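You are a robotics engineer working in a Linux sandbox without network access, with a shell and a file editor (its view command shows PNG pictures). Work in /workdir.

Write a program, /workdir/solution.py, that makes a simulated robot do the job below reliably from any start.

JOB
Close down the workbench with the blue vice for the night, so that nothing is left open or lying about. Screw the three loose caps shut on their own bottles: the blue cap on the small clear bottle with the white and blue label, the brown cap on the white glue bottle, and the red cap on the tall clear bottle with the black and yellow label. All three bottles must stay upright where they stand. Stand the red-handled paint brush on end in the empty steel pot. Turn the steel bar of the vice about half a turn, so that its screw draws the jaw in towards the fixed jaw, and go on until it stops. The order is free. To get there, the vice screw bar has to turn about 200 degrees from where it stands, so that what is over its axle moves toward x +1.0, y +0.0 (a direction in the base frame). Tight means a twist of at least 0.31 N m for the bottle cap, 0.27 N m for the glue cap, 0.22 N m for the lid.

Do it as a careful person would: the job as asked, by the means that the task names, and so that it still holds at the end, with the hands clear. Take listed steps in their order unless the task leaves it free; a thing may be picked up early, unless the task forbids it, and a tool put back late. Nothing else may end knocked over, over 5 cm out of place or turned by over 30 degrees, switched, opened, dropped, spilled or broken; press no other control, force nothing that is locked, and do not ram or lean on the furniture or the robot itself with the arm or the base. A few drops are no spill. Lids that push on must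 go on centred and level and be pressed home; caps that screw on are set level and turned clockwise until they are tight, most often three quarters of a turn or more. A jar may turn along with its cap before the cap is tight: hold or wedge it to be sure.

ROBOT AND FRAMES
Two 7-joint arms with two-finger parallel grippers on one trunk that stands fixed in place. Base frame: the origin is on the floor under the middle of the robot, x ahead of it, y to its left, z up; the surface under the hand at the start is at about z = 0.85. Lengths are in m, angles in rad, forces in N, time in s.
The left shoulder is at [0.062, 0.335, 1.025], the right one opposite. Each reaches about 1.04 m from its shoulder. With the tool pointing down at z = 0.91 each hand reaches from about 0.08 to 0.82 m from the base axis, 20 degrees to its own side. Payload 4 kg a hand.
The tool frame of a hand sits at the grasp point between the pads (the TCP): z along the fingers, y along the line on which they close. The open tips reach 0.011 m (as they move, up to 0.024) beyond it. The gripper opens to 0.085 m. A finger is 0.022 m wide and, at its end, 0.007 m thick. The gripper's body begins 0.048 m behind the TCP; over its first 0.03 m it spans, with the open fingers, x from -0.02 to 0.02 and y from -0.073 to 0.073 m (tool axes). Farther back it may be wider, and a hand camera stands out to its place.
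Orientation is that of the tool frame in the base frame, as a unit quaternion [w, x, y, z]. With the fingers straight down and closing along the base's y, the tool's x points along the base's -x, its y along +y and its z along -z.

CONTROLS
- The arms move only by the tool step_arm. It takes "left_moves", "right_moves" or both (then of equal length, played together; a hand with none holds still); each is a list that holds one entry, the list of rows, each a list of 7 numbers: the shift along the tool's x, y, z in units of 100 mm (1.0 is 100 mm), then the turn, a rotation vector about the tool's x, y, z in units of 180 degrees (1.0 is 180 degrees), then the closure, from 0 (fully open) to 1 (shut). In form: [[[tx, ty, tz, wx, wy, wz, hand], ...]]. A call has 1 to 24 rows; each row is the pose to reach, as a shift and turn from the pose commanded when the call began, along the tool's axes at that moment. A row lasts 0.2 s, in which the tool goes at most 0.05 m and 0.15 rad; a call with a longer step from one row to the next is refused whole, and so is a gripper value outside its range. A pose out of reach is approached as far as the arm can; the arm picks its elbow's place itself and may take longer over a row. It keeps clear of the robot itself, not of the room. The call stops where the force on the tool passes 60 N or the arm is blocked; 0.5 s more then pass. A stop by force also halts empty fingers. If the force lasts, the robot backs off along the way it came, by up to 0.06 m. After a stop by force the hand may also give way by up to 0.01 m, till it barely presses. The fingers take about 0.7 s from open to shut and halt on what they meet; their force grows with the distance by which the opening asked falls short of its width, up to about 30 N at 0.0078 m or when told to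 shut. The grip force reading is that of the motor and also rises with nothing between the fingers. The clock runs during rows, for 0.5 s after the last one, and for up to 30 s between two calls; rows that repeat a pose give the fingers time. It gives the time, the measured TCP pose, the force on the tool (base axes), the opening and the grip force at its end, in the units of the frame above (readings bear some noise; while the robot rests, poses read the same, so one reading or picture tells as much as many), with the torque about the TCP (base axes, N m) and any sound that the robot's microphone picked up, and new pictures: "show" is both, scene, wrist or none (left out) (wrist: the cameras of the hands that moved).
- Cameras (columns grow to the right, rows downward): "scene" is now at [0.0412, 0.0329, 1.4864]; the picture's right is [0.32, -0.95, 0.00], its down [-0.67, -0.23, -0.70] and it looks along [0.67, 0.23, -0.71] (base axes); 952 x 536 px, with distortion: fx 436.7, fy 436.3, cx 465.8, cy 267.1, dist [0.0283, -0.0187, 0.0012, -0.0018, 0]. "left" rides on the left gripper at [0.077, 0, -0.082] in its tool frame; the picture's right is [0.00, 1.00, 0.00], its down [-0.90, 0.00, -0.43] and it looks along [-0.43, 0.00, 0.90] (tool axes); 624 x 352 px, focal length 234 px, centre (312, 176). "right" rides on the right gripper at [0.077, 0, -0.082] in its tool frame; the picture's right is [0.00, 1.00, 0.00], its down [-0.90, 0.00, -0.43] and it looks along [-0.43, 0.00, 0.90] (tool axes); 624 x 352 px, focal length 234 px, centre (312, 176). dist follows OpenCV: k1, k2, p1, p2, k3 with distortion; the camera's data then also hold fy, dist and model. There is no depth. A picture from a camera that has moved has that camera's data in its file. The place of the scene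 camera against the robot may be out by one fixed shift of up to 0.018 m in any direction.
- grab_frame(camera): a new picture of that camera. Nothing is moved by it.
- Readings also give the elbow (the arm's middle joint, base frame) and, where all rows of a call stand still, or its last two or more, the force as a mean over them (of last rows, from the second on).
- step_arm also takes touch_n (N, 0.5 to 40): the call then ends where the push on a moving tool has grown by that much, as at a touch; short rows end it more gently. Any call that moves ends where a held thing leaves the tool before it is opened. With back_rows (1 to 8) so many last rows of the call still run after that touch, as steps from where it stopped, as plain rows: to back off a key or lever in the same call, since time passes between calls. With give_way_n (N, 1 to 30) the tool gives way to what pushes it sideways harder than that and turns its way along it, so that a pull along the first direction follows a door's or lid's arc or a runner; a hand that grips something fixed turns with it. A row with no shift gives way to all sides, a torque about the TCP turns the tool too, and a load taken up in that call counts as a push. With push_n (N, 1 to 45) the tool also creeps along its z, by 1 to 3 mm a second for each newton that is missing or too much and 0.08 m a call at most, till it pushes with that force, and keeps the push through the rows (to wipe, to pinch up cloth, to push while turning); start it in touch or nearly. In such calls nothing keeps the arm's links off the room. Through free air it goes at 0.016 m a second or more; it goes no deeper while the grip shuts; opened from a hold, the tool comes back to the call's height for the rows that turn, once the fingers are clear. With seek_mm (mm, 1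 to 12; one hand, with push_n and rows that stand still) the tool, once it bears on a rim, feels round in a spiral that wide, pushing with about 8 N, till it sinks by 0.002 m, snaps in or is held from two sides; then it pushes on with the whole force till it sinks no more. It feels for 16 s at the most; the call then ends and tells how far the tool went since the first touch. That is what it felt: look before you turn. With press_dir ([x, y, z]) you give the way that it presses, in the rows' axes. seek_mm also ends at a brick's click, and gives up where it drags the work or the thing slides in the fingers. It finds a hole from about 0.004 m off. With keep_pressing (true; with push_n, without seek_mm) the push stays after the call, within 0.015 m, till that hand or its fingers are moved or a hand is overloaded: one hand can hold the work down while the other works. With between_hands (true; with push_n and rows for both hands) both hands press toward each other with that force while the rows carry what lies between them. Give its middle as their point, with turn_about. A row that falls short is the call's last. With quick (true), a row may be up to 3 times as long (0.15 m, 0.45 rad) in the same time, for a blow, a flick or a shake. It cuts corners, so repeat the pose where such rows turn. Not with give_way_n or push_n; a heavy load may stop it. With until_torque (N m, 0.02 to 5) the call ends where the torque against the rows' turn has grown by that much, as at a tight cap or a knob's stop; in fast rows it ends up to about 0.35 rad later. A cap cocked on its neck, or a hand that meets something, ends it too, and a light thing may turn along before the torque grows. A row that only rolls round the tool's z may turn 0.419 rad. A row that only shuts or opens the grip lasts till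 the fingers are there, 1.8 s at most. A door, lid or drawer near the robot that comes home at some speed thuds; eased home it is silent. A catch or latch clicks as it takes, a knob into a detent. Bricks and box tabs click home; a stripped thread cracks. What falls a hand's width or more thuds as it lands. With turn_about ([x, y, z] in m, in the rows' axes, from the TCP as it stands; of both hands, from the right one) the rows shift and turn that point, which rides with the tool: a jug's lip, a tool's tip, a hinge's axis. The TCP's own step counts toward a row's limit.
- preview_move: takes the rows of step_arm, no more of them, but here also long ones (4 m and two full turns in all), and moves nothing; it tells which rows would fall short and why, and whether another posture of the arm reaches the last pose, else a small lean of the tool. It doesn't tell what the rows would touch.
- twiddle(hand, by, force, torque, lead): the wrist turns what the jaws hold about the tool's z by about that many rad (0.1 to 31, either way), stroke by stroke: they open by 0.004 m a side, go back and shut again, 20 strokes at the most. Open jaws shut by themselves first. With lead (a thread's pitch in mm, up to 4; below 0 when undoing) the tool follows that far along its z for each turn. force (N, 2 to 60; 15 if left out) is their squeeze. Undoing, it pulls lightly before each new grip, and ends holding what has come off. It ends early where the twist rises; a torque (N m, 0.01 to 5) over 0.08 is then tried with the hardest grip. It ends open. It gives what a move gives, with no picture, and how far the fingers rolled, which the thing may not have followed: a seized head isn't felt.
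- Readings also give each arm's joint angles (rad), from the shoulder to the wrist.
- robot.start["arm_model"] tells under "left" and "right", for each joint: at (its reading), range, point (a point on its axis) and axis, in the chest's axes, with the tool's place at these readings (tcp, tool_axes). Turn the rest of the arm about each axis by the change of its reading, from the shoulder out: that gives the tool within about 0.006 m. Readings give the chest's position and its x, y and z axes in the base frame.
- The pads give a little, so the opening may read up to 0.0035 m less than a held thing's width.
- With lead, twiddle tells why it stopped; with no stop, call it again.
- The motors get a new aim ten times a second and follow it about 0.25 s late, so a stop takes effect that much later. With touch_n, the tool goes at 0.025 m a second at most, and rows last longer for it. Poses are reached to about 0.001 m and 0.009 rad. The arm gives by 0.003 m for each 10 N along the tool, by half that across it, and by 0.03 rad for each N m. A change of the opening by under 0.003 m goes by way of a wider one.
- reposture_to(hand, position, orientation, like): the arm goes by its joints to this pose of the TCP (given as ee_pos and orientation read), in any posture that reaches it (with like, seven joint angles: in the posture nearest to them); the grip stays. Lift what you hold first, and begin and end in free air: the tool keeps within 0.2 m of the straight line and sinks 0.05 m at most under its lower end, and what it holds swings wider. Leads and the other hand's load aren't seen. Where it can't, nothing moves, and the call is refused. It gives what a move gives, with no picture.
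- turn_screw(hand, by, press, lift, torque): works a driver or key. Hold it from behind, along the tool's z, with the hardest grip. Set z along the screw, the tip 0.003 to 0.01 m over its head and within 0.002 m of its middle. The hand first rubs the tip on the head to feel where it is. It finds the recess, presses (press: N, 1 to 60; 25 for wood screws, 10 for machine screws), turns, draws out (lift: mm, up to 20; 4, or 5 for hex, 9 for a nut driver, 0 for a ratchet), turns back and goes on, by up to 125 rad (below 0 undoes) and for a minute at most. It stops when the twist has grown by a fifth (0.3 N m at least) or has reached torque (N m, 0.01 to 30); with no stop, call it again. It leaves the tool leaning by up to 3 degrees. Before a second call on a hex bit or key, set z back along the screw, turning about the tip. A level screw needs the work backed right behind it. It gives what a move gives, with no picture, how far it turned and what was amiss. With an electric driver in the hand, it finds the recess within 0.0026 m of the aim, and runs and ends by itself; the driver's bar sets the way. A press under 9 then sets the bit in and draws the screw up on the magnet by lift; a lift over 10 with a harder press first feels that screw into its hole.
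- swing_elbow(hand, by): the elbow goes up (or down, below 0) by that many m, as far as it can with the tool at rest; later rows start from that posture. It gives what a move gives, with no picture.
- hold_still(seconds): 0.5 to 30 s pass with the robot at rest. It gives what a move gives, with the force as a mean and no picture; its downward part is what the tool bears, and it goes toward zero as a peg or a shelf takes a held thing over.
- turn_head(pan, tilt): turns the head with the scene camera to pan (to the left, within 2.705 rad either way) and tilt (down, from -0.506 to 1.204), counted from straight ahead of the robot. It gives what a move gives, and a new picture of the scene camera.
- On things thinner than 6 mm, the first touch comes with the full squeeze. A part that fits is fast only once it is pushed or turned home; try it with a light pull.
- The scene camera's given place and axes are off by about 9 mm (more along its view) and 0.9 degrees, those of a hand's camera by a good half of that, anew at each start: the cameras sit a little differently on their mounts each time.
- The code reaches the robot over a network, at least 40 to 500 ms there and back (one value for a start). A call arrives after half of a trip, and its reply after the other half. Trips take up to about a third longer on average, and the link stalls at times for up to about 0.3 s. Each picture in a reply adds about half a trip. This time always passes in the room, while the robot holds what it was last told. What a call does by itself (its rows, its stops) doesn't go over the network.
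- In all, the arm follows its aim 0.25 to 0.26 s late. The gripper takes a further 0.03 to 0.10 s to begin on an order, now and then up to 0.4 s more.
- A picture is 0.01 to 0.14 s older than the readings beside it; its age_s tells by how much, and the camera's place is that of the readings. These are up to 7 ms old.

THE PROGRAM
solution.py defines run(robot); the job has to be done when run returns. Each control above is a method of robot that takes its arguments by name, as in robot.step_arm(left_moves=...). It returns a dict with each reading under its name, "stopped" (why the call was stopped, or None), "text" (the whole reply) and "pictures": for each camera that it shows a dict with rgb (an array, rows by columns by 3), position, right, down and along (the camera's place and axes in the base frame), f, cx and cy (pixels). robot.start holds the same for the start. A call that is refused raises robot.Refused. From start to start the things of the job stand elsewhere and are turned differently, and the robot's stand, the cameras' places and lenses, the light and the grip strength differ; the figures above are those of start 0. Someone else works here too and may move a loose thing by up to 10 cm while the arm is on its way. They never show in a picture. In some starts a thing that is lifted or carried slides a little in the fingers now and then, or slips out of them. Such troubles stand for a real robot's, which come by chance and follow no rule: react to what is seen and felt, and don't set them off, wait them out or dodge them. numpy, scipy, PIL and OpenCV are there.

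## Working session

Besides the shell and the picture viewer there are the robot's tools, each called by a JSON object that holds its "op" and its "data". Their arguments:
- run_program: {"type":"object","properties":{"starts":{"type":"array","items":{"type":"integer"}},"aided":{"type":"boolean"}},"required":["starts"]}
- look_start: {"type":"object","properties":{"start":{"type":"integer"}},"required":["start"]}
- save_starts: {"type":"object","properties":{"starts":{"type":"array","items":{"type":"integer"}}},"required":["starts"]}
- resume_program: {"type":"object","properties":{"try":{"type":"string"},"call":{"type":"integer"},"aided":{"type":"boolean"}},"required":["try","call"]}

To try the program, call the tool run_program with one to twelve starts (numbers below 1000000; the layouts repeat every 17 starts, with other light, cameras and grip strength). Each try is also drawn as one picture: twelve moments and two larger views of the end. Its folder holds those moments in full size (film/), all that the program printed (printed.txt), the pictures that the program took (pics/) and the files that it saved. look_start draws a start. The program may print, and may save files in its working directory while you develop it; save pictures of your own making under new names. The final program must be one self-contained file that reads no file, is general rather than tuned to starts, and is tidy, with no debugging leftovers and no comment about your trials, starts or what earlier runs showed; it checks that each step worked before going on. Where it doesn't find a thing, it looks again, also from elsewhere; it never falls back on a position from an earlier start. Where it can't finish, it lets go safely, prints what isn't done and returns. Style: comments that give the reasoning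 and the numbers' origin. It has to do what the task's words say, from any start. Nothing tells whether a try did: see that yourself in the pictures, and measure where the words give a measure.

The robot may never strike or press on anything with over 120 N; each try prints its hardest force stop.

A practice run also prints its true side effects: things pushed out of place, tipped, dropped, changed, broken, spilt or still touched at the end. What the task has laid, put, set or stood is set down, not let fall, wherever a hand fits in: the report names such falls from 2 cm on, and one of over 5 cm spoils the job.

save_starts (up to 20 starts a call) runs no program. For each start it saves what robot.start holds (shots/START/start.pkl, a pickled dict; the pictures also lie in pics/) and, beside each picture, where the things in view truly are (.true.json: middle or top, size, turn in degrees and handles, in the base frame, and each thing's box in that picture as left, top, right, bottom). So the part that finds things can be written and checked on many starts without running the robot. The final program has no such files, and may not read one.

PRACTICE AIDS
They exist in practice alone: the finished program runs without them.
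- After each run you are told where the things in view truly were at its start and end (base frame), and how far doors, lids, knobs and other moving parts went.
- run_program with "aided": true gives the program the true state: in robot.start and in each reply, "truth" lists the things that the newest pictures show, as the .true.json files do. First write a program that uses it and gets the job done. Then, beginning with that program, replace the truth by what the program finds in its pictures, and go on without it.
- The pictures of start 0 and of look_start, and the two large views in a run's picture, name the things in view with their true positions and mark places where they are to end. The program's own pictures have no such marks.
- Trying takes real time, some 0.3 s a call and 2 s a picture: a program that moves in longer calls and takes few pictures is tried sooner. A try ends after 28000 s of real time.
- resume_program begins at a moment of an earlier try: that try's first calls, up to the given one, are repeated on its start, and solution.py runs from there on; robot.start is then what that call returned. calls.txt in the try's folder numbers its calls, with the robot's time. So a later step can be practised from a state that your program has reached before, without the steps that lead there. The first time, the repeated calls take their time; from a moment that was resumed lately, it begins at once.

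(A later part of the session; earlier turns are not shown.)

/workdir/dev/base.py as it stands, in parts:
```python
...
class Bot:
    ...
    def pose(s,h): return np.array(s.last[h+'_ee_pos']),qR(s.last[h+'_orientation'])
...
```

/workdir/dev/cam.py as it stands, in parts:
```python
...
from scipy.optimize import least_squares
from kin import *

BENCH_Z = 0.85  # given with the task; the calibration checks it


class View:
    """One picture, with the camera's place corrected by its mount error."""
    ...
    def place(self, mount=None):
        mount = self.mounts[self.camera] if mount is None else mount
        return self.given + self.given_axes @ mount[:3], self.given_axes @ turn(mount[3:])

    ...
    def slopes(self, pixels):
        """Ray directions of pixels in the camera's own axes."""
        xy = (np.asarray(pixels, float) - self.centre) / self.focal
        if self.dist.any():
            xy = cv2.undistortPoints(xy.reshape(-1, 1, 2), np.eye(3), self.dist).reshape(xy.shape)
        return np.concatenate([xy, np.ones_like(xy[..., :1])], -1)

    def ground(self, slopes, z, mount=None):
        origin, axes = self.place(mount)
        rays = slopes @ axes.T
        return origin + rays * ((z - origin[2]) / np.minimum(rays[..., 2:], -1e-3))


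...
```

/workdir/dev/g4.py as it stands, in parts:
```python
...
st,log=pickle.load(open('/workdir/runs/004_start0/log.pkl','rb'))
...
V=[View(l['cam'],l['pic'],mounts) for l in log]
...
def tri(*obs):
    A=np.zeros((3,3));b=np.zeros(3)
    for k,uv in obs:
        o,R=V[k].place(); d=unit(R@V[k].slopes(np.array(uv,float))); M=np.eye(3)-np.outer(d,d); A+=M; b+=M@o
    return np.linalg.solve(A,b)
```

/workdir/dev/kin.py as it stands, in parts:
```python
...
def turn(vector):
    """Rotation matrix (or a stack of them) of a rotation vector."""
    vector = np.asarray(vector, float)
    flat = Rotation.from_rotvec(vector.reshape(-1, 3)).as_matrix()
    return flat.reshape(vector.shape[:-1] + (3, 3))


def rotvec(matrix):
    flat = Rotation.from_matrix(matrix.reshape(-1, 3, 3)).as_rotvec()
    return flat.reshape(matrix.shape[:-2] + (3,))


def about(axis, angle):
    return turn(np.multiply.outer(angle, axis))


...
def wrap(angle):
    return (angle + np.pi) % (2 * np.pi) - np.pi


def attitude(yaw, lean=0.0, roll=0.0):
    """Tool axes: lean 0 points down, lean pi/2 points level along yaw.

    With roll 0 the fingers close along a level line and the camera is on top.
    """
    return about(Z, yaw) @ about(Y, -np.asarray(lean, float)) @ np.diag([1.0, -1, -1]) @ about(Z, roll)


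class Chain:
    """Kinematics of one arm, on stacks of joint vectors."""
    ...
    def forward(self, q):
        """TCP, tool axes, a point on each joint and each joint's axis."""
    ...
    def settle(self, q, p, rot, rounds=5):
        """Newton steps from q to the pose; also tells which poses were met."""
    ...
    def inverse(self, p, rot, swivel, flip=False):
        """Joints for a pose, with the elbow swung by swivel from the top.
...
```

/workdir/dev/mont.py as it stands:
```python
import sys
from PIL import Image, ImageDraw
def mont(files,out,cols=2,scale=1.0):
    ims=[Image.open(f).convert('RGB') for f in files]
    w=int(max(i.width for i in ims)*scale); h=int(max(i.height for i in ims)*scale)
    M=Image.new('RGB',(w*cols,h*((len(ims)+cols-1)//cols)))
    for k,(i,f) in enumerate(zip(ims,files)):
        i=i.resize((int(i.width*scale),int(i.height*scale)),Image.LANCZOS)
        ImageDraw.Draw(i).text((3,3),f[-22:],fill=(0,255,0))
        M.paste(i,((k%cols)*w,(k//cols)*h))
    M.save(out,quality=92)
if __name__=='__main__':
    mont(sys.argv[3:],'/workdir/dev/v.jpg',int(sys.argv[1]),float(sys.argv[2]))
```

```bash
cd /workdir; cut -c1-250 runs/$(ls runs | tail -1)/printed.txt | sed 's/ q \[.*\] stop/ stop/' | head -30
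```

```text
   T {'name': 'glue cap', 'centre': [0.335, 0.086, 0.999], 'yaw': -90.0, 'tilt': 0, 'foot_top_z': [0.991, 1.007]}
   T {'name': 'round glue bottle', 'centre': [0.333, 0.087, 0.914], 'yaw': 128.0, 'tilt': 0, 'foot_top_z': [0.85, 0.978]}
 t 12.8 p [0.3349, 0.0857, 1.0158] F [0.3, 0.3, -0.8] M [0.01, 0.02, 0.06] w 0.0294 30.5 stop: None
(0.006, 0) t 16.9 p [0.3369, 0.0882, 1.0028] F [-0.6, 0.0, 0.4] M [0.01, 0.0, -0.03] w 0.0294 29.4 stop: stopped in row 7 (right hand): the force on the tool changed by as much as was asked; the co
   T {'name': 'glue cap', 'centre': [0.337, 0.088, 0.986], 'yaw': -90.0, 'tilt': 0, 'foot_top_z': [0.978, 0.994]}
   T {'name': 'round glue bottle', 'centre': [0.333, 0.087, 0.914], 'yaw': 128.0, 'tilt': 0, 'foot_top_z': [0.85, 0.978]}
push t 19.3 p [0.337, 0.0884, 1.0027] F [0.0, -1.0, 5.5] M [-0.09, 0.09, -0.02] w 0.0294 29.6 stop: None
   T {'name': 'glue cap', 'centre': [0.337, 0.089, 0.986], 'yaw': -90.0, 'tilt': 0, 'foot_top_z': [0.978, 0.994]}
   T {'name': 'round glue bottle', 'centre': [0.333, 0.087, 0.914], 'yaw': 128.0, 'tilt': 0, 'foot_top_z': [0.85, 0.978]}
up t 20.5 p [0.3364, 0.0884, 1.0039] F [0.0, 0.2, -0.5] M [-0.03, 0.0, 0.02] w 0.0294 29.9 stop: None
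   T {'name': 'glue cap', 'centre': [0.336, 0.088, 0.987], 'yaw': -90.0, 'tilt': 0, 'foot_top_z': [0.979, 0.995]}
   T {'name': 'round glue bottle', 'centre': [0.333, 0.087, 0.914], 'yaw': 128.0, 'tilt': 0, 'foot_top_z': [0.85, 0.978]}
(0, 0.0045) t 24.0 p [0.3334, 0.091, 1.0028] F [0.2, 0.3, 1.2] M [-0.01, 0.01, 0.05] w 0.0294 30.1 stop: stopped in row 4 (right hand): the force on the tool changed by as much as was asked; the co
   T {'name': 'glue cap', 'centre': [0.333, 0.091, 0.986], 'yaw': -90.0, 'tilt': 0, 'foot_top_z': [0.978, 0.994]}
   T {'name': 'round glue bottle', 'centre': [0.333, 0.087, 0.914], 'yaw': 128.0, 'tilt': 0, 'foot_top_z': [0.85, 0.978]}
push t 26.4 p [0.3337, 0.0915, 1.0027] F [-0.1, -1.4, 6.3] M [-0.12, 0.04, 0.02] w 0.0294 30.2 stop: None
   T {'name': 'glue cap', 'centre': [0.334, 0.092, 0.986], 'yaw': -90.0, 'tilt': 0, 'foot_top_z': [0.978, 0.994]}
   T {'name': 'round glue bottle', 'centre': [0.333, 0.087, 0.914], 'yaw': 128.0, 'tilt': 0, 'foot_top_z': [0.85, 0.978]}
up t 27.6 p [0.333, 0.0901, 1.0038] F [0.8, -0.1, 0.1] M [0.02, -0.04, -0.02] w 0.0294 30.4 stop: None
   T {'name': 'glue cap', 'centre': [0.333, 0.09, 0.987], 'yaw': -90.0, 'tilt': 0, 'foot_top_z': [0.979, 0.995]}
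   T {'name': 'round glue bottle', 'centre': [0.333, 0.087, 0.914], 'yaw': 128.0, 'tilt': 0, 'foot_top_z': [0.85, 0.978]}
(0.0035, 0) t 31.1 p [0.3365, 0.087, 1.0031] F [0.6, 0.6, 0.4] M [-0.04, 0.01, -0.01] w 0.0294 30.5 stop: stopped in row 4 (right hand): the force on the tool changed by as much as was asked; the c
   T {'name': 'glue cap', 'centre': [0.337, 0.087, 0.986], 'yaw': -90.0, 'tilt': 0, 'foot_top_z': [0.978, 0.994]}
   T {'name': 'round glue bottle', 'centre': [0.333, 0.087, 0.914], 'yaw': 128.0, 'tilt': 0, 'foot_top_z': [0.85, 0.978]}
push t 33.5 p [0.3367, 0.0866, 1.003] F [0.0, -0.8, 5.6] M [-0.08, 0.07, 0.01] w 0.0294 29.8 stop: None
   T {'name': 'glue cap', 'centre': [0.337, 0.087, 0.986], 'yaw': -90.0, 'tilt': 0, 'foot_top_z': [0.978, 0.994]}
   T {'name': 'round glue bottle', 'centre': [0.333, 0.087, 0.914], 'yaw': 128.0, 'tilt': 0, 'foot_top_z': [0.85, 0.978]}
up t 34.7 p [0.3372, 0.086, 1.0035] F [0.1, 0.6, -0.2] M [-0.02, 0.0, 0.01] w 0.0294 29.7 stop: None
   T {'name': 'glue cap', 'centre': [0.337, 0.086, 0.987], 'yaw': -90.0, 'tilt': 0, 'foot_top_z': [0.979, 0.995]}
   T {'name': 'round glue bottle', 'centre': [0.333, 0.087, 0.914], 'yaw': 128.0, 'tilt': 0, 'foot_top_z': [0.85, 0.978]}
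```

```bash
cd /workdir
python3 - <<'E'
exec(open('/workdir/dev/g4.py').read())
c=Chain(st['arm_model']['right'],np.array(st['chest position']),st['chest axes'])
def test(q0,q1):
    p0,R0=c.forward(q0)[:2]; p1,R1=c.forward(q1)[:2]; q=np.array(q0); w=rotvec(R1@R0.T)
    for k in range(1,11): q,ok=c.settle(q,p0+(p1-p0)*k/10,turn(w*k/10)@R0,2)
    print(q-q1,ok,' change',np.array(q1)-q0)
test([0.396, 1.178, -1.857, 1.363, 1.229, 1.911, 2.112],[0.37, 1.054, -1.665, 1.358, 1.084, 1.763, 1.187])
test([0.365, 0.92, -1.445, 1.351, 0.908, 1.613, 0.304],[0.4, 0.782, -1.19, 1.351, 0.709, 1.473, -0.555])
test([0.681, 0.846, -0.028, 0.585, 0.021, 1.71, 2.445],[0.937, 0.478, -0.075, 1.33, 0.035, 1.335, 2.129])
test([0.602, 0.148, -0.026, 1.189, 0.003, 1.803, 2.515],[0.674, 0.859, -0.051, 0.686, 0.038, 1.599, 2.435])
test([0.489, 0.651, -0.908, 1.37, 0.511, 1.353, -1.407],[0.361, 1.025, -1.574, 1.36, 1.016, 1.693, 1.232])
# wall / pegboard
print('bench corners',V[3].ground(V[3].slopes(np.array([[16,291],[325,10.]])),.85))
print('peg corner',tri((16,(988-624,1546-1408)),(12,(122,1088-1056))))
print('peg corner2',V[13].place()[0])
v=V[16]; o,R=v.place()
for uv in ((364,138),(427,78),(443,77),(514,77),(532,73)):
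    d=R@v.slopes(np.array(uv,float)); print(uv,[ (o+d*(y-o[1])/d[1]) for y in(.42,.5)])
E
cd dev/p4; python3 ../mont.py 2 0.8 01.png 02.png
```

```text
[ 0.0064  0.0342 -0.0519  0.0002  0.0406  0.0407 -0.0229] True  change [-0.026 -0.124  0.192 -0.005 -0.145 -0.148 -0.925]
[-0.0108  0.024  -0.0474 -0.0004  0.0354  0.0216 -0.0255] True  change [ 0.035 -0.138  0.255  0.    -0.199 -0.14  -0.859]
[ 0.0041 -0.0003  0.0067  0.0002 -0.0032 -0.0001  0.0026] True  change [ 0.256 -0.368 -0.047  0.745  0.014 -0.375 -0.316]
[ 0.0107 -0.0014  0.0342  0.0012 -0.0259 -0.0003  0.0109] True  change [ 0.072  0.711 -0.025 -0.503  0.035 -0.204 -0.08 ]
[-0.0005 -0.0113  0.0176 -0.     -0.0138 -0.0125  0.0085] True  change [-0.128  0.374 -0.666 -0.01   0.505  0.34   2.639]
bench corners [[ 0.2516  0.4905  0.85  ]
 [ 0.8037 -0.1273  0.85  ]]
peg corner [0.5524 0.4722 1.1239]
peg corner2 [0.7155 0.1348 1.1396]
(364, 138) [array([0.5423, 0.42  , 1.1493]), array([0.5614, 0.5   , 1.117 ])]
(427, 78) [array([0.6751, 0.42  , 1.3015]), array([0.7119, 0.5   , 1.2897])]
(443, 77) [array([0.7126, 0.42  , 1.3037]), array([0.7545, 0.5   , 1.2921])]
(514, 77) [array([0.8816, 0.42  , 1.3036]), array([0.9461, 0.5   , 1.292 ])]
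(532, 73) [array([0.9202, 0.42  , 1.3123]), array([0.9898, 0.5   , 1.3019])]
```

View /workdir/dev/v.jpg

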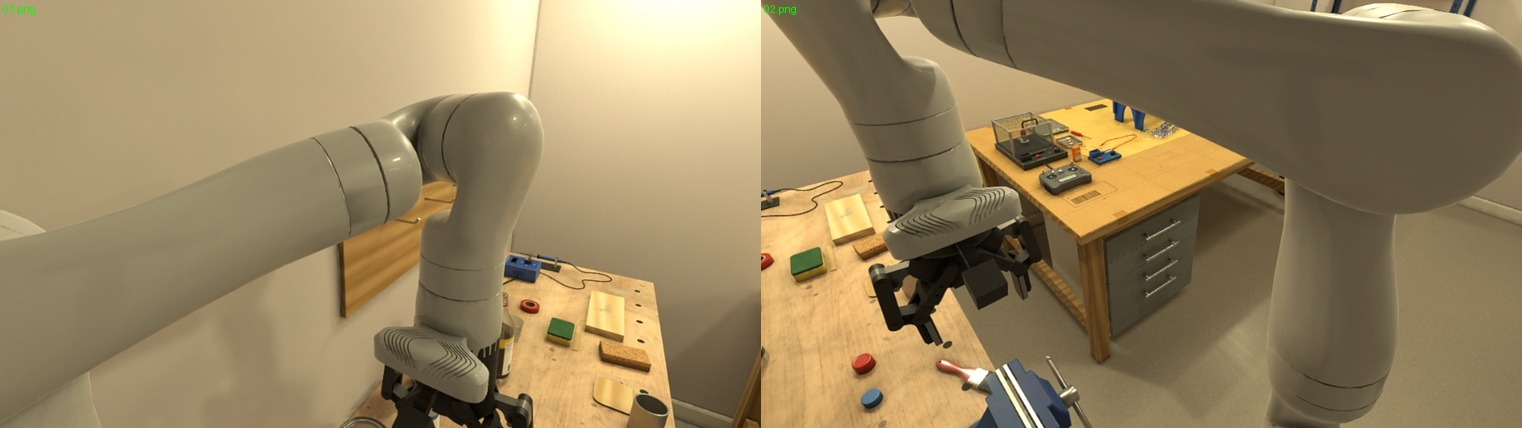

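```bash
cd /workdir
python3 - <<'E'
import re
s=open('/workdir/dev/cam.py').read()
s=s.replace('BENCH_Z = 0.85  # given with the task; the calibration checks it\n\n','').replace('from kin import *','from room import *')
open('/workdir/dev/cam.py','w').write(s)
E
cat > dev/room.py <<'E'
from collections import namedtuple
from kin import *

# ------------------------------------------------------------------ what the things measure

BENCH_Z = 0.85
FULL_OPEN = 0.085

# Heights count from the bench. ring: height and radius of the coloured ring under the thread.
# holds: heights at which the body is straight. tight: the twist that the job asks for.
Bottle = namedtuple("Bottle", "cap radius shoulder top ring holds tight")
BOTTLES = {
    "tall bottle": Bottle("red cap", 0.038, 0.165, 0.243, (0.218, 0.016), (0.07, 0.10, 0.13), 0.22),
    "small bottle": Bottle("blue cap", 0.029, 0.112, 0.148, (0.130, 0.0145), (0.045, 0.06, 0.078), 0.31),
    "glue bottle": Bottle("brown cap", 0.026, 0.098, 0.128, (0.110, 0.014), (0.04, 0.052, 0.066), 0.27),
}
# sink: how far the cap drops over the neck before its thread catches.
Cap = namedtuple("Cap", "radius height sink")
CAPS = {
    "red cap": Cap(0.0175, 0.022, 0.014),
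    "blue cap": Cap(0.015, 0.016, 0.010),
    "brown cap": Cap(0.015, 0.016, 0.010),
}
POT_RADIUS, POT_HEIGHT = 0.030, 0.080
BRUSH_HALF = 0.077

# Everything round, as stacked cylinders (radius, top). A neck counts with its cap on.
OUTLINES = {"pot": [(POT_RADIUS, POT_HEIGHT)], "tin": [(0.055, 0.119)], "spray can": [(0.033, 0.202)]}
OUTLINES.update({name: [(cap.radius, cap.height)] for name, cap in CAPS.items()})
OUTLINES.update({name: [(b.radius, b.shoulder), (0.5 * b.radius + 0.011, 0.5 * (b.shoulder + b.ring[0])),
                        (CAPS[b.cap].radius, b.top + 0.007)] for name, b in BOTTLES.items()})

# The vice is bolted to the bench, so it carries the frame of the fixed furniture: the origin lies
# on the bench's level under the middle of the bar, u runs along the bench, v along the screw
# towards the wall. Boxes are (u from, u to, v from, v to, z from, z to).
AXLE_Z, BAR_HALF = 0.046, 0.082
BENCH = (-0.13, 1.5, 0.071, 0.69, -0.85, 0.0)
VICE = [(-0.086, 0.086, 0.070, 0.199, 0.0, 0.016),  # foot
        (-0.078, 0.078, 0.160, 0.186, 0.0, 0.024),  # bolts
        (-0.039, 0.039, 0.072, 0.192, 0.0, 0.078),  # body
        (-0.039, 0.039, 0.072, 0.135, 0.0, 0.112),
        (-0.072, 0.072, 0.048, 0.104, 0.098, 0.126),  # jaws
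        (-0.038, 0.038, 0.016, 0.072, 0.026, 0.085),  # slide
        (-0.038, 0.038, 0.030, 0.072, 0.085, 0.120)]
BAR = (-BAR_HALF, BAR_HALF, -0.016, 0.016, 0.0, 0.085)
SURROUNDINGS = [(-2.0, 2.0, 0.69, 2.0, -1.0, 2.0),  # wall
                (0.165, 2.0, 0.665, 2.0, 0.265, 0.70),  # tool board
                (0.29, 2.0, 0.61, 2.0, 0.42, 0.48),  # its hooks
                (0.1, 2.0, -2.0, -0.40, -1.0, 0.15)]  # the neighbouring bench
MAST = [(-0.04, 0.0, 0.05, 1.40), (0.0, 0.0, 2.0, 0.76)]  # the head's post, the robot's deck
HEAD = np.array([-0.01, 0.0, 1.48, 0.12])


def tip_reach(width):
    """How far the finger tips stand beyond the TCP: they swing on links 57.5 mm long."""
    return np.sqrt(0.0575 ** 2 - (0.037 - (FULL_OPEN - width) / 2) ** 2) - 0.033


FINGER_BALLS = 16


def hand_balls(width, load=()):
    """The hand as balls (x, y, z, radius) in tool axes: fingers, then the rest, then the load."""
    half, tip = width / 2, tip_reach(width)
    knuckle, crank = tip - 0.047, -0.087 + 0.28 * (FULL_OPEN - width)
    finger = [(x, half + 0.004, tip - back, 0.006) for x in (-0.0055, 0.0055) for back in (0.0055, 0.017, 0.029)]
    finger += [(x, half + 0.009, knuckle, 0.012) for x in (-0.009, 0.009)]
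    links = [(x, 0.5 * half + 0.011, 0.5 * knuckle - 0.039, 0.011) for x in (-0.01, 0.01)]
    links += [(0, half + 0.02, knuckle - 0.003, 0.014), (0, 0.06, crank, 0.016),
              (0, 0.5 * half + 0.04, 0.5 * (knuckle + crank), 0.015)]
    body = [(0, 0, -0.083, 0.026)] + [(0, 0, -z, 0.041) for z in (0.112, 0.15, 0.19, 0.23, 0.27)]
    body += [(0.081, y, -0.098, 0.025) for y in (-0.009, 0.009)] + [(0.05, 0, -0.115, 0.015)]
    body += [(0.066, y, -0.148, 0.026) for y in (-0.028, 0, 0.028)] + [(-0.035, y, -0.1, 0.026) for y in (-0.01, 0.01)]
    mirror = np.array([1, -1, 1, 1])
    return np.vstack([finger, finger * mirror, links, links * mirror, body, np.reshape(load, (-1, 4))])


HAND_BALLS = len(hand_balls(0.0))


def carry(balls, p, rot):
    """Balls given in tool axes, at a pose or a stack of poses."""
    centres = p[..., None, :] + balls[:, :3] @ np.swapaxes(rot, -1, -2)
    return np.concatenate([centres, np.broadcast_to(balls[:, 3:], centres.shape[:-1] + (1,))], -1)


def arm_balls(chain, q, hand):
    """The hand's balls, then 7 for wrist and forearm, 9 for elbow and upper arm, 4 for the foot."""
    p, rot, points, axes = chain.forward(q)
    shoulder, elbow, wrist = points[..., 1, :], points[..., 3, :], points[..., 5, :]
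    parts = [(wrist + s * axes[..., 5, :], 0.045) for s in (-0.024, 0.024)]
    parts += [(wrist + t * (elbow - wrist), r) for t, r in
              ((0.17, 0.048), (0.34, 0.046), (0.5, 0.05), (0.66, 0.052), (0.83, 0.055))]
    parts += [(elbow + s * axes[..., 3, :], 0.053) for s in (-0.028, 0.028)]
    parts += [(elbow + t * (shoulder - elbow), 0.055) for t in np.linspace(0.12, 0.88, 7)]
    parts += [(shoulder - drop * Z, 0.065) for drop in (0.0, 0.08, 0.16, 0.24)]
    links = np.stack([np.concatenate([c, np.full(c.shape[:-1] + (1,), r)], -1) for c, r in parts], -2)
    return np.concatenate([carry(hand, p, rot), links], -2).astype(np.float32)


def between(balls, others):
    """Least gap between each set of balls in a stack and one other set."""
    a, b = balls[..., :3], others[:, :3]
    square = (a * a).sum(-1)[..., None] + (b * b).sum(-1) - 2 * a @ b.T
    return ((np.sqrt(np.maximum(square, 0)) - others[:, 3]).min(-1) - balls[..., 3]).min(-1)


def to_box(u, v, z, box):
    parts = [np.maximum(low - c, c - high) for c, low, high in zip((u, v, z), box[::2], box[1::2])]
    inside = np.minimum(np.maximum(np.maximum(parts[0], parts[1]), parts[2]), 0)
    return np.sqrt(sum(np.maximum(part, 0) ** 2 for part in parts)) + inside


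def to_cylinder(x, y, z, cx, cy, radius, top):
    out, up = np.sqrt((x - cx) ** 2 + (y - cy) ** 2) - radius, z - top
    return np.sqrt(np.maximum(out, 0) ** 2 + np.maximum(up, 0) ** 2) + np.minimum(np.maximum(out, up), 0)


class Room:
    """Where the things were last seen, and how near a set of balls comes to them."""

    def __init__(self):
        self.at = {}  # name -> (x, y) of round things, (x, y, yaw) of the vice and the lying brush
        self.brush_in_pot = False

    def frame(self, name):
        x, y, yaw = self.at[name]
        return np.array([x, y, BENCH_Z]), about(Z, yaw)

    def local(self, points, name="vice"):
        origin, axes = self.frame(name)
        return np.moveaxis(((points - origin) @ axes).astype(np.float32), -1, 0)

    def over_bench(self, points, inset=0.0):
        u, v, _ = self.local(points)
        return (u > BENCH[0] + inset) & (v > BENCH[2] + inset) & (v < BENCH[3] - inset)

    def distances(self, centres):
        """Yields each thing's name and its distance from every centre."""
        x, y, z = np.moveaxis(centres.astype(np.float32), -1, 0)
        for cylinder in MAST:
            yield "robot", to_cylinder(x, y, z, *cylinder)
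        yield "robot", np.linalg.norm(centres - HEAD[:3].astype(np.float32), axis=-1) - HEAD[3]
        for name, place in self.at.items():
            outline = OUTLINES.get(name, [])
            if name == "pot" and self.brush_in_pot:
                outline = outline + [(0.06, 2 * BRUSH_HALF + 0.005)]  # it may lean any way
            for radius, top in outline:
                yield name, to_cylinder(x, y, z, float(place[0]), float(place[1]), radius, BENCH_Z + top)
        if "brush" in self.at:
            uvz = self.local(centres, "brush")
            yield "brush", to_box(*uvz, (0.0, BRUSH_HALF, -0.018, 0.018, 0, 0.012))
            yield "brush", to_box(*uvz, (-BRUSH_HALF, 0.0, -0.01, 0.01, 0, 0.011))
        if "vice" not in self.at:
            yield "bench", z - (BENCH_Z + 0.26)  # nothing is known yet: stay over the tallest thing
            return
        uvz = self.local(centres)
        yield "bench", to_box(*uvz, BENCH)
        yield "bar", to_box(*uvz, BAR)
        for box in VICE + SURROUNDINGS:
            yield "fixed", to_box(*uvz, box)
        # Past the farthest thing of the job the bench holds small things, a cup of liquid among them.
        last = max(self.local(np.append(place[:2], 0))[0] for place in self.at.values())
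        yield "clutter", to_box(*uvz, (max(float(last) + 0.06, 0.6), 2.0, BENCH[2], BENCH[3], 0.0, 0.075))

    def gap(self, balls, touch=(), loaded=0):
        """Least clearance of each set of balls; fingers and load may meet what touch names."""
        radius = balls[..., 3]
        least = np.full(radius.shape, np.inf, np.float32)
        # The rest of the hand comes close to what the fingers hold, but its place there is well known.
        allowance = np.full(radius.shape[-1], 0.006, np.float32)
        allowance[:FINGER_BALLS] = allowance[HAND_BALLS:HAND_BALLS + loaded] = 1.0
        for name, distance in self.distances(balls[..., :3]):
            np.minimum(least, distance + allowance if name in touch else distance, out=least)
        return (least - radius).min(-1)

    def arm_gap(self, chain, q, hand, touch=(), other=None):
        balls = arm_balls(chain, q, hand)
        gap = self.gap(balls[..., :-4, :], touch, len(hand) - HAND_BALLS)
        own = np.linalg.norm(balls[..., :len(hand), None, :3] - balls[..., None, -11::2, :3], axis=-1)
        gap = np.minimum(gap, (own - balls[..., :len(hand), None, 3]).min((-1, -2)) - 0.075)
        # The controller keeps its own distance between the arms, so they get a centimetre more.
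        return gap if other is None else np.minimum(gap, between(balls, other) - 0.01)
E
cat > dev/plan.py <<'E'
from scipy.sparse.csgraph import dijkstra
from room import *

# ------------------------------------------------------------------ planning

LEAST_GAP = 0.004  # of the ball model, which is itself a few mm fatter than the robot
GOOD_GAP = 0.025  # more than this is worth nothing extra
STROKE_STEP = np.radians(10)
CAP_PLAY = 0.018  # the fingers open this much wider than a cap
PAD_INSET = 0.009  # a cap's axis crosses the pads this far behind their tips


class Options:
    """Candidates, as named arrays with one row each."""

    def __init__(self, **columns):
        self.__dict__.update(columns)

    def __len__(self):
        return len(next(iter(vars(self).values())))

    def __getitem__(self, rows):
        return Options(**{name: column[rows] for name, column in vars(self).items()})

    def times(self, **choices):
        """Every candidate combined with every choice."""
        out = self
        for name, values in choices.items():
            count = len(out) if vars(out) else 1
            out = out[np.repeat(np.arange(count), len(values))]
            setattr(out, name, np.tile(values, count))
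        return out


def bearings(chain, xy, step=STROKE_STEP):
    """Headings all round, starting with the one from the shoulder, which reaches farthest."""
    offset = xy[:2] - chain.shoulder[:2]
    return np.arctan2(offset[1], offset[0]) + np.arange(0, 2 * np.pi - 1e-6, step)


def postures(chain, room, options, hand, touch=(), other=None):
    """Gives candidate poses (p, rot) the joints (q) that reach them and their clearance (gap)."""
    reach = np.linalg.norm(options.p - chain.hand * options.rot[:, :, 2] - chain.shoulder, axis=-1)
    options = options[(reach < chain.upper + chain.fore + 0.002) & (reach > 0.24)]
    options = options[room.gap(carry(hand, options.p, options.rot), touch, len(hand) - HAND_BALLS) > LEAST_GAP]
    options = options.times(swivel=(0.0, -0.45, 0.45, -0.9, 0.9), flip=(False, True))
    options.q, met = chain.inverse(options.p, options.rot, options.swivel, options.flip)
    options = options[met & roomy(chain, options.q)]
    options.gap = room.arm_gap(chain, options.q, hand, touch, other)
    return options[options.gap > LEAST_GAP]


def roomy(chain, q):
    """Off the joints' ends, so that small corrections stay possible; the elbow may straighten."""
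    margin = np.minimum(q - chain.limit[:, 0], chain.limit[:, 1] - q)
    return (margin > (0.15, 0.1, 0.15, 0.05, 0.15, 0.08, 0.15)).all(-1)


def follow(chain, q, p, rot):
    """Where a short straight move from q ends: step_arm also takes the least joint motion."""
    end, met = chain.settle(q, p, rot, rounds=4)
    return end, met & roomy(chain, end) & (np.abs(end - q).max(-1) < 0.6)


def extend(chain, room, options, poses, hand, touch=(), other=None, start=None):
    """Follows each candidate through more poses, drops those that fail, and sets their last joints."""
    options.end, met = options.q if start is None else start, np.ones(len(options), bool)
    for p, rot in poses:
        options.end, ok = follow(chain, options.end, p, rot)
        options.gap = np.minimum(options.gap, room.arm_gap(chain, options.end, hand, touch, other))
        met &= ok
    return options[met & (options.gap > LEAST_GAP)]


def travel(a, b):
    """Seconds for a joint move: 1.1 s and 3 s for each rad of the joint that turns most."""
    return 1.1 + 3.0 * np.abs(a - b).max(-1)


def merit(options, now):
    """Clearance first; then a high elbow and a short way there."""
    return 100 * np.minimum(options.gap, GOOD_GAP) - 0.25 * np.abs(options.swivel) - 0.04 * travel(options.q, now)


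def cap_grip_height(lean):
    """Height over a cap's rim of the pads' centre line, with their lowest corner 2 mm over that rim."""
    return 0.002 + 0.011 * np.sin(lean) + PAD_INSET * np.cos(lean)


def cap_pose(cap, xy, rim_z, rot, lean):
    """TCP position for gripping a cap whose rim lies at rim_z."""
    point = np.append(xy[:2], rim_z) + np.multiply.outer(cap_grip_height(lean), Z)
    return point - rot[..., 2] * (tip_reach(2 * cap.radius) - PAD_INSET)


def backed(p, rot, share=1.0):
    """Towards the pose from which the hand's camera sees, past the finger tips, what they will reach."""
    return p + share * (0.025 * Z - 0.06 * rot[..., 2]), rot


def pick_options(arm, room, name, leans, other=None):
    cap, xy = CAPS[name], room.at[name]
    options = Options().times(yaw=bearings(arm.chain, xy, 1.5 * STROKE_STEP), lean=leans, roll=(0.0, np.pi))
    options = options[(options.lean > 0) | (options.roll == 0)]
    options.rot = attitude(options.yaw, options.lean, options.roll)
    options.p = cap_pose(cap, xy, BENCH_Z, options.rot, options.lean)
    hand, touch = hand_balls(2 * cap.radius + CAP_PLAY), (name, "bench")
    options = postures(arm.chain, room, options, hand, touch, other)
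    way = [backed(options.p, options.rot, share) for share in (0.33, 0.67, 1.0)]
    return extend(arm.chain, room, options, way, hand, touch, other)


def hold_pose(bottle, xy, rot, height, inset):
    point = np.append(xy[:2], BENCH_Z) + np.multiply.outer(height, Z)
    return point - rot[..., 2] * np.asarray(tip_reach(2 * bottle.radius) - inset)[..., None]


def hold_options(arm, room, name):
    """Grips round a bottle's body; the shallow one, with the pads' ends, is for the edge of reach."""
    bottle, xy = BOTTLES[name], room.at[name]
    options = Options().times(yaw=bearings(arm.chain, xy), lean=np.radians([55, 65, 76, 87]), roll=(0.0, np.pi),
                              height=bottle.holds, inset=(0.016, 0.007))
    options.rot = attitude(options.yaw, options.lean, options.roll)
    options.p = hold_pose(bottle, xy, options.rot, options.height, options.inset)
    hand = hand_balls(FULL_OPEN)
    options = postures(arm.chain, room, options, hand, (name,))
    options.merit = merit(options, arm.q) - 0.4 * (options.inset < 0.01)
    options = options[np.argsort(-options.merit)[:1500]]
    back = (0.01, 0.035, 0.06, bottle.radius + 0.05)
    way = [(options.p - d * options.rot[:, :, 2], options.rot) for d in back]
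    options = extend(arm.chain, room, options, way, hand, (name,))
    options.merit = merit(options, arm.q) - 0.4 * (options.inset < 0.01)
    return options[np.argsort(-options.merit)]


def turn_options(arm, room, name, leans):
    """Grips on a bottle's cap, each with its joints (path) and clearance (gaps) along a clockwise stroke."""
    bottle, xy = BOTTLES[name], room.at[name]
    cap = CAPS[bottle.cap]
    rim = BENCH_Z + bottle.top - cap.sink
    options = Options().times(yaw=bearings(arm.chain, xy), lean=leans, roll=(0.0, np.pi))
    options = options[(options.lean > 0) | (options.roll == 0)]
    options.rot = attitude(options.yaw, options.lean, options.roll)
    options.p = cap_pose(cap, xy, rim, options.rot, options.lean)
    hand = hand_balls(2 * cap.radius + CAP_PLAY)
    options = postures(arm.chain, room, options, hand, (name,))
    over = options.p + (cap.sink + 0.005) * Z
    way = [(over, options.rot)] + [backed(over, options.rot, share) for share in (0.5, 1.0)]
    options = extend(arm.chain, room, options, way, hand, (name,))
    path, gaps = [options.q], [options.gap]
    for k in range(1, 11):
        rot = attitude(options.yaw - k * STROKE_STEP, options.lean, options.roll)
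        q, ok = follow(arm.chain, path[-1], cap_pose(cap, xy, rim, rot, options.lean), rot)
        ok &= (q[:, 3] > 0.25) & (np.abs(q - path[-1]).max(-1) < 0.45)  # not near a singular posture
        gaps.append(np.minimum(gaps[-1], np.where(ok, room.arm_gap(arm.chain, q, hand, (name,)), -1)))
        path.append(q)
    options.path, options.gaps = np.stack(path, 1), np.stack(gaps, 1)
    return options


# Worth of a stroke of 0, 10, ... 100 degrees: a cap needs about 270 in all.
STROKE_WORTH = np.array([-4.0, -2.0, -0.9, -0.2, 0.3, 0.65, 0.9, 1.05, 1.15, 1.22, 1.27])


def plan_bottle(arms, room, name, fetch, turners=None, held=None):
    """The best pair of grips on a bottle: one hand holds its body, the other works its cap.

    With fetch the cap must also be picked off the bench at the same lean. held is the (lean, roll)
    of a cap that is in the hand already.
    """
    bottle = BOTTLES[name]
    hand = hand_balls(2 * CAPS[bottle.cap].radius + CAP_PLAY)
    leans = np.radians([0, 15, 30, 45, 55, 65] + [78, 90] * (not fetch)) if held is None else held[:1]
    best = None
    for turner in turners or arms:
        holder = arms[arms[0] is turner]
        turns = turn_options(turner, room, name, leans)
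        if held is not None:
            turns = turns[turns.roll == held[1]]
        turns.worth = -0.5 * turns.lean - 0.25 * np.abs(turns.swivel) - 0.02 * travel(turns.q, turner.q)
        if fetch and len(turns):
            picks = pick_options(turner, room, bottle.cap, np.unique(turns.lean))
            kinds = [(turns.lean == lean) & (turns.roll == roll) for lean in leans for roll in (0.0, np.pi)]
            for kind in filter(np.any, kinds):
                fitting = picks[(picks.lean == turns.lean[kind][0]) & (picks.roll == turns.roll[kind][0])]
                if len(fitting):
                    ease = 100 * np.minimum(fitting.gap, 0.015) - 0.04 * travel(turns.q[kind][:, None], fitting.q)
                    turns.worth[kind] += ease.max(1)
                else:
                    turns.worth[kind] = -np.inf
            turns = turns[np.isfinite(turns.worth)]
        if not len(turns):
            continue
        alone = (100 * np.minimum(turns.gaps, GOOD_GAP) + STROKE_WORTH).max(1) + turns.worth
        turns = turns[np.argsort(-alone)[:160]]
        balls = arm_balls(turner.chain, np.concatenate([turns.end[:, None], turns.path], 1), hand)
        holds = hold_options(holder, room, name)
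        # One posture for each pose is enough, or the list would be the same few poses over again.
        _, first = np.unique(np.column_stack([holds.yaw, holds.lean, holds.roll, holds.height]), axis=0,
                             return_index=True)
        holds = holds[np.sort(first)]
        for k in np.unique(np.concatenate([np.arange(len(holds))[:15], np.arange(len(holds))[::len(holds) // 45 + 1]])):
            hold = holds[k]
            apart = between(balls, arm_balls(holder.chain, hold.q, hand_balls(FULL_OPEN))) - 0.006
            gaps = np.minimum(turns.gaps, np.minimum.accumulate(apart, 1)[:, 1:])
            score = 100 * np.minimum(gaps, GOOD_GAP) + STROKE_WORTH + turns.worth[:, None] + hold.merit
            score[gaps <= LEAST_GAP] = -np.inf
            row, steps = np.unravel_index(score.argmax(), score.shape)
            if np.isfinite(score[row, steps]) and (best is None or score[row, steps] > best.score):
                best = Options(score=score[row, steps], holder=holder, hold=hold, turner=turner, turn=turns[row],
                               stroke=steps * STROKE_STEP, gap=gaps[row, steps])
    return best


def plan_way(chain, room, start, goal, hand, other, seed=0):
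    """Joint vectors from start to goal, joined by straight joint moves that touch nothing.

    A lazy road map: the shortest way is looked up first and only its legs are tested.
    """
    rng = np.random.default_rng(seed)
    ends = np.array([start, goal])
    p, rot = chain.forward(ends)[:2]
    lifted, q = [], ends
    for rise in np.arange(0.04, 0.33, 0.04):
        q = chain.settle(q, p + rise * Z, rot, rounds=3)[0]
        lifted.append(q)
    lifted = np.array(lifted)
    share = rng.uniform(0, 1, (500, 1))
    mixed = lifted[rng.integers(0, 8, 500), 0] * share + lifted[rng.integers(0, 8, 500), 1] * (1 - share)
    mixed += rng.normal(0, 1, mixed.shape) * rng.uniform(0, 0.7, (500, 1))
    nodes = np.vstack([lifted.reshape(-1, 7), mixed])
    nodes = nodes[roomy(chain, nodes)]
    node_gap = room.arm_gap(chain, nodes, hand, other=other)
    end_gap = room.arm_gap(chain, ends, hand, other=other)

    def clear(q, want, keep_over_bench):
        # Near its ends a way cannot be clearer than they are.
        away = np.abs(q[:, None] - ends).max(-1)
        need = np.minimum(want, (end_gap - 0.003 + 0.05 * away).min(-1))
        ok = room.arm_gap(chain, q, hand, other=other) > need
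        if keep_over_bench:
            ok &= room.over_bench(chain.forward(q)[0], 0.02) | (away.min(-1) < 0.3)
        return ok.all()

    # A load is carried over the bench if it can be, so that it would not fall to the floor.
    demands = [(0.03, True), (0.018, True)] * (len(hand) > HAND_BALLS) + [(0.03, False), (0.018, False), (0.008, False)]
    for want, keep_over_bench in demands:
        points = np.vstack([ends, nodes[node_gap > want][:220]])
        cost = travel(points[:, None], points) + 0.2 * np.linalg.norm(points[:, None] - points, axis=-1)
        passed = set()
        for _ in range(500):
            total, before = dijkstra(cost, indices=1, return_predecessors=True)
            if not np.isfinite(total[0]):
                break
            way = [0]
            while way[-1] != 1:
                way.append(before[way[-1]])
            for a, b in zip(way, way[1:]):
                count = int(np.abs(points[a] - points[b]).max() / 0.03) + 2
                if (a, b) not in passed and not clear(np.linspace(points[a], points[b], count), want, keep_over_bench):
                    cost[a, b] = cost[b, a] = np.inf
                    break
                passed.add((a, b))
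            else:
                return points[way[1:]]
    return None
E
cat > dev/layouts.py <<'E'
import sys,json,pickle
sys.path.insert(0,'/workdir/dev')
from cam import *
np.set_printoptions(precision=3,suppress=True,linewidth=160)
NAMES={'alcohol bottle':'small bottle','round glue bottle':'glue bottle','sugar soap bottle':'tall bottle','brush pot':'pot','glue cap':'brown cap','bottle cap':'blue cap','lid':'red cap','wood stain tin':'tin','spray can':'spray can'}
def fill(room,things):
    for t in things:
        n=t['name']
        if n=='lid' and t['size'][0]>.05: continue
        if n in NAMES: room.at[NAMES[n]]=np.array(t['centre'][:2])
        if n=='paint brush': room.at['brush']=np.array([*t['centre'][:2],np.radians(t['yaw'])])
        if n=='vice screw bar': room.at['vice']=np.array([*t['centre'][:2],np.arctan2(t['axis'][0],-t['axis'][1])])
def layout(s):
    d=pickle.load(open(f'/workdir/shots/{s}/start.pkl','rb')); room=Room()
    for c in ['scene','left','right']: fill(room,json.load(open(f'/workdir/shots/{s}/pics/000_{c}.true.json'))['things'])
    o,A=room.frame('vice')
    room.at.setdefault('tin',(o+A@[.07,.574,0])[:2]); room.at.setdefault('spray can',(o+A@[.37,.594,0])[:2])
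    if 'brown cap' not in room.at:
        v=View('scene',d['pictures']['scene'],{'scene':np.zeros(6)})
        px={3:(406,294),5:(486,276),11:(497,247)}[s]; p=v.ground(v.slopes(np.array(px,float)),.86)
        room.at['brown cap']=np.array([p[0],o[1]+.269])
    room.at.setdefault('blue cap',room.at['brown cap']+.09*A[:2,0]); room.at.setdefault('red cap',room.at['brown cap']+.18*A[:2,0])
    return d,room
class FakeArm:
    def __init__(s,d,h): s.side=h; s.chain=Chain(d['arm_model'][h],np.array(d['chest position']),d['chest axes']); s.q=np.array(d[h+'_joint angles'])
E
cat > dev/t_plan.py <<'E'
from layouts import *
from plan import *
import time
def desc(b):
    if b is None: return 'NONE'
    dg=lambda a:int(round(np.degrees(wrap(a))))
    return f"sc {b.score:.1f} turn {b.turner.side} yaw {dg(b.turn.yaw)} lean {dg(b.turn.lean)} roll {dg(b.turn.roll)} sw {b.turn.swivel} stroke {dg(b.stroke)} gap {b.gap*1000:.0f} | hold yaw {dg(b.hold.yaw)} lean {dg(b.hold.lean)} roll {dg(b.hold.roll)} h {b.hold.height} in {b.hold.inset} sw {b.hold.swivel} gap {b.hold.gap*1000:.0f}"
if __name__=='__main__':
  for s in map(int,sys.argv[1:]):
    d,room=layout(s); arms=[FakeArm(d,h) for h in('left','right')]
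    for n in BOTTLES:
        t=time.time(); b=plan_bottle(arms,room,n,True); print(s,n[:5],desc(b),f'{time.time()-t:.1f}s',flush=True)
        if b is None or b.stroke<.4: print('     nofetch',desc(plan_bottle(arms,room,n,False)))
E
cd dev; export OMP_NUM_THREADS=1; (python3 t_plan.py 0 1 2 3 4 5 6 7 8 > /tmp/a.txt 2>&1 & python3 t_plan.py 9 10 11 12 13 14 15 16 > /tmp/b.txt 2>&1; wait); cat /tmp/a.txt /tmp/b.txt
```

```text
0 tall  sc 5.5 turn left yaw 35 lean 55 roll 0 sw 0.9 stroke 50 gap 35 | hold yaw 16 lean 76 roll -180 h 0.13 in 0.007 sw 0.0 gap 25 4.1s
0 small sc 6.4 turn left yaw -70 lean 0 roll 0 sw 0.0 stroke 60 gap 23 | hold yaw 80 lean 65 roll -180 h 0.078 in 0.016 sw 0.0 gap 22 10.2s
0 glue  sc 6.4 turn left yaw -162 lean 15 roll 0 sw -0.45 stroke 70 gap 22 | hold yaw -13 lean 65 roll -180 h 0.066 in 0.016 sw 0.45 gap 28 10.1s
1 tall  sc 6.0 turn left yaw 49 lean 45 roll 0 sw 0.45 stroke 70 gap 25 | hold yaw 60 lean 76 roll -180 h 0.13 in 0.007 sw 0.0 gap 25 1.8s
1 small sc 6.3 turn left yaw -80 lean 0 roll 0 sw 0.0 stroke 90 gap 26 | hold yaw 31 lean 87 roll 0 h 0.078 in 0.007 sw 0.0 gap 21 7.9s
1 glue  sc 6.2 turn left yaw -69 lean 15 roll 0 sw 0.0 stroke 60 gap 24 | hold yaw 84 lean 76 roll 0 h 0.066 in 0.016 sw 0.0 gap 20 9.9s
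2 tall  sc 6.5 turn left yaw 43 lean 30 roll 0 sw 0.0 stroke 90 gap 38 | hold yaw 90 lean 87 roll 0 h 0.13 in 0.007 sw 0.0 gap 29 6.7s
2 small sc 6.7 turn left yaw 70 lean 0 roll 0 sw 0.0 stroke 100 gap 25 | hold yaw 23 lean 87 roll 0 h 0.078 in 0.016 sw 0.0 gap 22 9.7s
2 glue  sc 6.7 turn left yaw -11 lean 15 roll 0 sw 0.0 stroke 60 gap 24 | hold yaw 141 lean 76 roll 0 h 0.066 in 0.016 sw 0.0 gap 26 10.8s
3 tall  sc 3.9 turn left yaw 12 lean 55 roll 0 sw 0.9 stroke 50 gap 34 | hold yaw 21 lean 87 roll -180 h 0.13 in 0.007 sw 0.0 gap 11 0.7s
3 small sc 7.0 turn left yaw -37 lean 0 roll 0 sw 0.0 stroke 100 gap 25 | hold yaw 90 lean 87 roll 0 h 0.078 in 0.016 sw 0.0 gap 22 8.6s
3 glue  sc 6.8 turn left yaw -17 lean 30 roll 0 sw 0.0 stroke 80 gap 24 | hold yaw 131 lean 76 roll 0 h 0.066 in 0.016 sw 0.0 gap 26 9.7s
4 tall  sc 5.2 turn left yaw 51 lean 45 roll 0 sw 0.45 stroke 70 gap 28 | hold yaw 22 lean 87 roll 0 h 0.13 in 0.007 sw 0.0 gap 17 2.0s
4 small sc 4.5 turn left yaw 83 lean 15 roll -180 sw 0.0 stroke 60 gap 8 | hold yaw 63 lean 76 roll 0 h 0.06 in 0.007 sw 0.0 gap 23 4.8s
4 glue  sc 6.6 turn right yaw 62 lean 30 roll -180 sw 0.45 stroke 80 gap 25 | hold yaw -151 lean 76 roll 0 h 0.066 in 0.016 sw -0.45 gap 23 9.8s
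5 tall  sc 6.1 turn left yaw 39 lean 45 roll 0 sw 0.0 stroke 70 gap 37 | hold yaw 29 lean 76 roll 0 h 0.07 in 0.007 sw 0.0 gap 25 2.1s
5 small sc 4.9 turn left yaw 78 lean 15 roll -180 sw 0.0 stroke 60 gap 9 | hold yaw 69 lean 65 roll -180 h 0.078 in 0.016 sw 0.0 gap 22 2.1s
5 glue  sc 6.8 turn left yaw -48 lean 15 roll 0 sw 0.0 stroke 60 gap 24 | hold yaw 104 lean 76 roll 0 h 0.066 in 0.016 sw 0.0 gap 30 8.1s
6 tall  sc 6.5 turn left yaw 50 lean 30 roll 0 sw 0.0 stroke 100 gap 27 | hold yaw 85 lean 76 roll 0 h 0.1 in 0.007 sw 0.0 gap 25 6.3s
6 small sc 6.7 turn left yaw -51 lean 15 roll 0 sw 0.0 stroke 60 gap 23 | hold yaw 102 lean 76 roll 0 h 0.078 in 0.016 sw 0.0 gap 26 7.3s
6 glue  sc 6.2 turn left yaw -135 lean 15 roll -180 sw 0.0 stroke 60 gap 24 | hold yaw 18 lean 76 roll 0 h 0.066 in 0.016 sw 0.45 gap 31 8.8s
7 tall  sc 6.3 turn left yaw 80 lean 30 roll -180 sw 0.0 stroke 60 gap 28 | hold yaw 83 lean 76 roll 0 h 0.1 in 0.007 sw 0.0 gap 25 3.4s
7 small sc 6.8 turn left yaw -35 lean 30 roll 0 sw 0.0 stroke 90 gap 25 | hold yaw 100 lean 76 roll 0 h 0.078 in 0.016 sw 0.0 gap 29 9.7s
7 glue  sc 5.4 turn left yaw -71 lean 0 roll 0 sw 0.0 stroke 70 gap 26 | hold yaw 60 lean 87 roll 0 h 0.066 in 0.016 sw 0.0 gap 11 7.3s
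8 tall  sc 5.3 turn left yaw 18 lean 55 roll 0 sw 0.0 stroke 40 gap 29 | hold yaw 10 lean 76 roll -180 h 0.13 in 0.007 sw 0.0 gap 25 5.4s
8 small sc 5.4 turn right yaw 23 lean 15 roll 0 sw 0.0 stroke 60 gap 16 | hold yaw -15 lean 65 roll -180 h 0.078 in 0.007 sw 0.0 gap 26 8.6s
8 glue  sc 7.3 turn right yaw 165 lean 0 roll 0 sw 0.0 stroke 100 gap 39 | hold yaw -76 lean 87 roll -180 h 0.066 in 0.016 sw 0.0 gap 38 11.2s
9 tall  sc 6.5 turn left yaw 24 lean 30 roll 0 sw 0.0 stroke 100 gap 27 | hold yaw 86 lean 76 roll 0 h 0.1 in 0.007 sw 0.0 gap 25 11.1s
9 small sc 5.9 turn left yaw -93 lean 0 roll 0 sw 0.0 stroke 60 gap 19 | hold yaw 57 lean 76 roll 0 h 0.06 in 0.016 sw 0.0 gap 22 9.1s
9 glue  sc 6.2 turn left yaw -154 lean 15 roll -180 sw 0.0 stroke 70 gap 22 | hold yaw -8 lean 76 roll 0 h 0.066 in 0.016 sw 0.45 gap 31 11.2s
10 tall  sc 5.1 turn left yaw 99 lean 45 roll 0 sw 0.0 stroke 50 gap 25 | hold yaw 67 lean 65 roll -180 h 0.13 in 0.007 sw 0.0 gap 18 1.6s
10 small sc 6.3 turn left yaw 73 lean 0 roll 0 sw 0.0 stroke 60 gap 22 | hold yaw 40 lean 65 roll -180 h 0.078 in 0.016 sw 0.0 gap 22 10.2s
10 glue  sc 5.3 turn left yaw -70 lean 0 roll 0 sw 0.9 stroke 90 gap 26 | hold yaw 61 lean 87 roll 0 h 0.066 in 0.016 sw 0.0 gap 11 5.8s
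11 tall  sc 6.1 turn left yaw 50 lean 45 roll 0 sw 0.45 stroke 70 gap 36 | hold yaw 51 lean 76 roll -180 h 0.13 in 0.007 sw 0.0 gap 25 3.4s
11 small sc 6.7 turn left yaw -35 lean 15 roll -180 sw 0.0 stroke 70 gap 22 | hold yaw 108 lean 76 roll 0 h 0.078 in 0.016 sw 0.0 gap 31 9.5s
11 glue  sc 6.1 turn left yaw -161 lean 15 roll -180 sw 0.0 stroke 80 gap 19 | hold yaw -19 lean 76 roll 0 h 0.066 in 0.016 sw 0.45 gap 31 9.6s
12 tall  sc 6.1 turn left yaw 46 lean 45 roll 0 sw 0.45 stroke 70 gap 38 | hold yaw 9 lean 76 roll -180 h 0.13 in 0.007 sw 0.0 gap 25 5.8s
12 small sc 6.3 turn left yaw -74 lean 0 roll 0 sw 0.0 stroke 60 gap 22 | hold yaw 73 lean 65 roll -180 h 0.078 in 0.016 sw 0.0 gap 22 9.7s
12 glue  sc 6.9 turn left yaw -10 lean 30 roll 0 sw 0.0 stroke 80 gap 29 | hold yaw 130 lean 76 roll 0 h 0.066 in 0.016 sw 0.0 gap 27 9.9s
13 tall  sc 6.1 turn left yaw 49 lean 45 roll 0 sw 0.45 stroke 80 gap 28 | hold yaw 21 lean 76 roll -180 h 0.13 in 0.007 sw 0.0 gap 25 3.8s
13 small sc 6.3 turn left yaw 54 lean 0 roll 0 sw 0.0 stroke 60 gap 22 | hold yaw 22 lean 65 roll -180 h 0.078 in 0.016 sw 0.0 gap 22 7.9s
13 glue  sc 6.5 turn left yaw -77 lean 15 roll 0 sw 0.0 stroke 90 gap 25 | hold yaw 60 lean 65 roll -180 h 0.066 in 0.007 sw 0.45 gap 26 8.4s
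14 tall  sc 5.7 turn left yaw 32 lean 55 roll 0 sw 0.45 stroke 60 gap 36 | hold yaw 33 lean 76 roll -180 h 0.13 in 0.007 sw 0.45 gap 25 2.5s
14 small sc 6.2 turn left yaw -49 lean 15 roll 0 sw 0.0 stroke 60 gap 20 | hold yaw 91 lean 76 roll 0 h 0.078 in 0.016 sw 0.0 gap 27 8.6s
14 glue  sc 4.7 turn left yaw 40 lean 15 roll 0 sw 0.0 stroke 70 gap 23 | hold yaw 7 lean 87 roll 0 h 0.066 in 0.016 sw 0.0 gap 8 6.0s
15 tall  NONE 0.7s
     nofetch NONE
15 small sc 6.3 turn left yaw -49 lean 0 roll 0 sw 0.0 stroke 60 gap 19 | hold yaw 101 lean 76 roll 0 h 0.06 in 0.016 sw 0.0 gap 25 9.2s
15 glue  sc 5.6 turn left yaw 9 lean 15 roll 0 sw 0.0 stroke 70 gap 22 | hold yaw 154 lean 76 roll 0 h 0.066 in 0.016 sw 0.0 gap 14 9.9s
16 tall  NONE 0.7s
     nofetch sc 4.7 turn left yaw 13 lean 45 roll 0 sw 0.0 stroke 60 gap 27 | hold yaw 68 lean 76 roll 0 h 0.1 in 0.007 sw 0.0 gap 25
16 small sc 5.3 turn left yaw 28 lean 15 roll 0 sw 0.0 stroke 70 gap 12 | hold yaw -9 lean 65 roll -180 h 0.078 in 0.016 sw 0.0 gap 22 8.0s
16 glue  sc 6.7 turn left yaw -38 lean 15 roll 0 sw 0.0 stroke 60 gap 24 | hold yaw 114 lean 76 roll 0 h 0.066 in 0.016 sw 0.0 gap 31 10.2s
```

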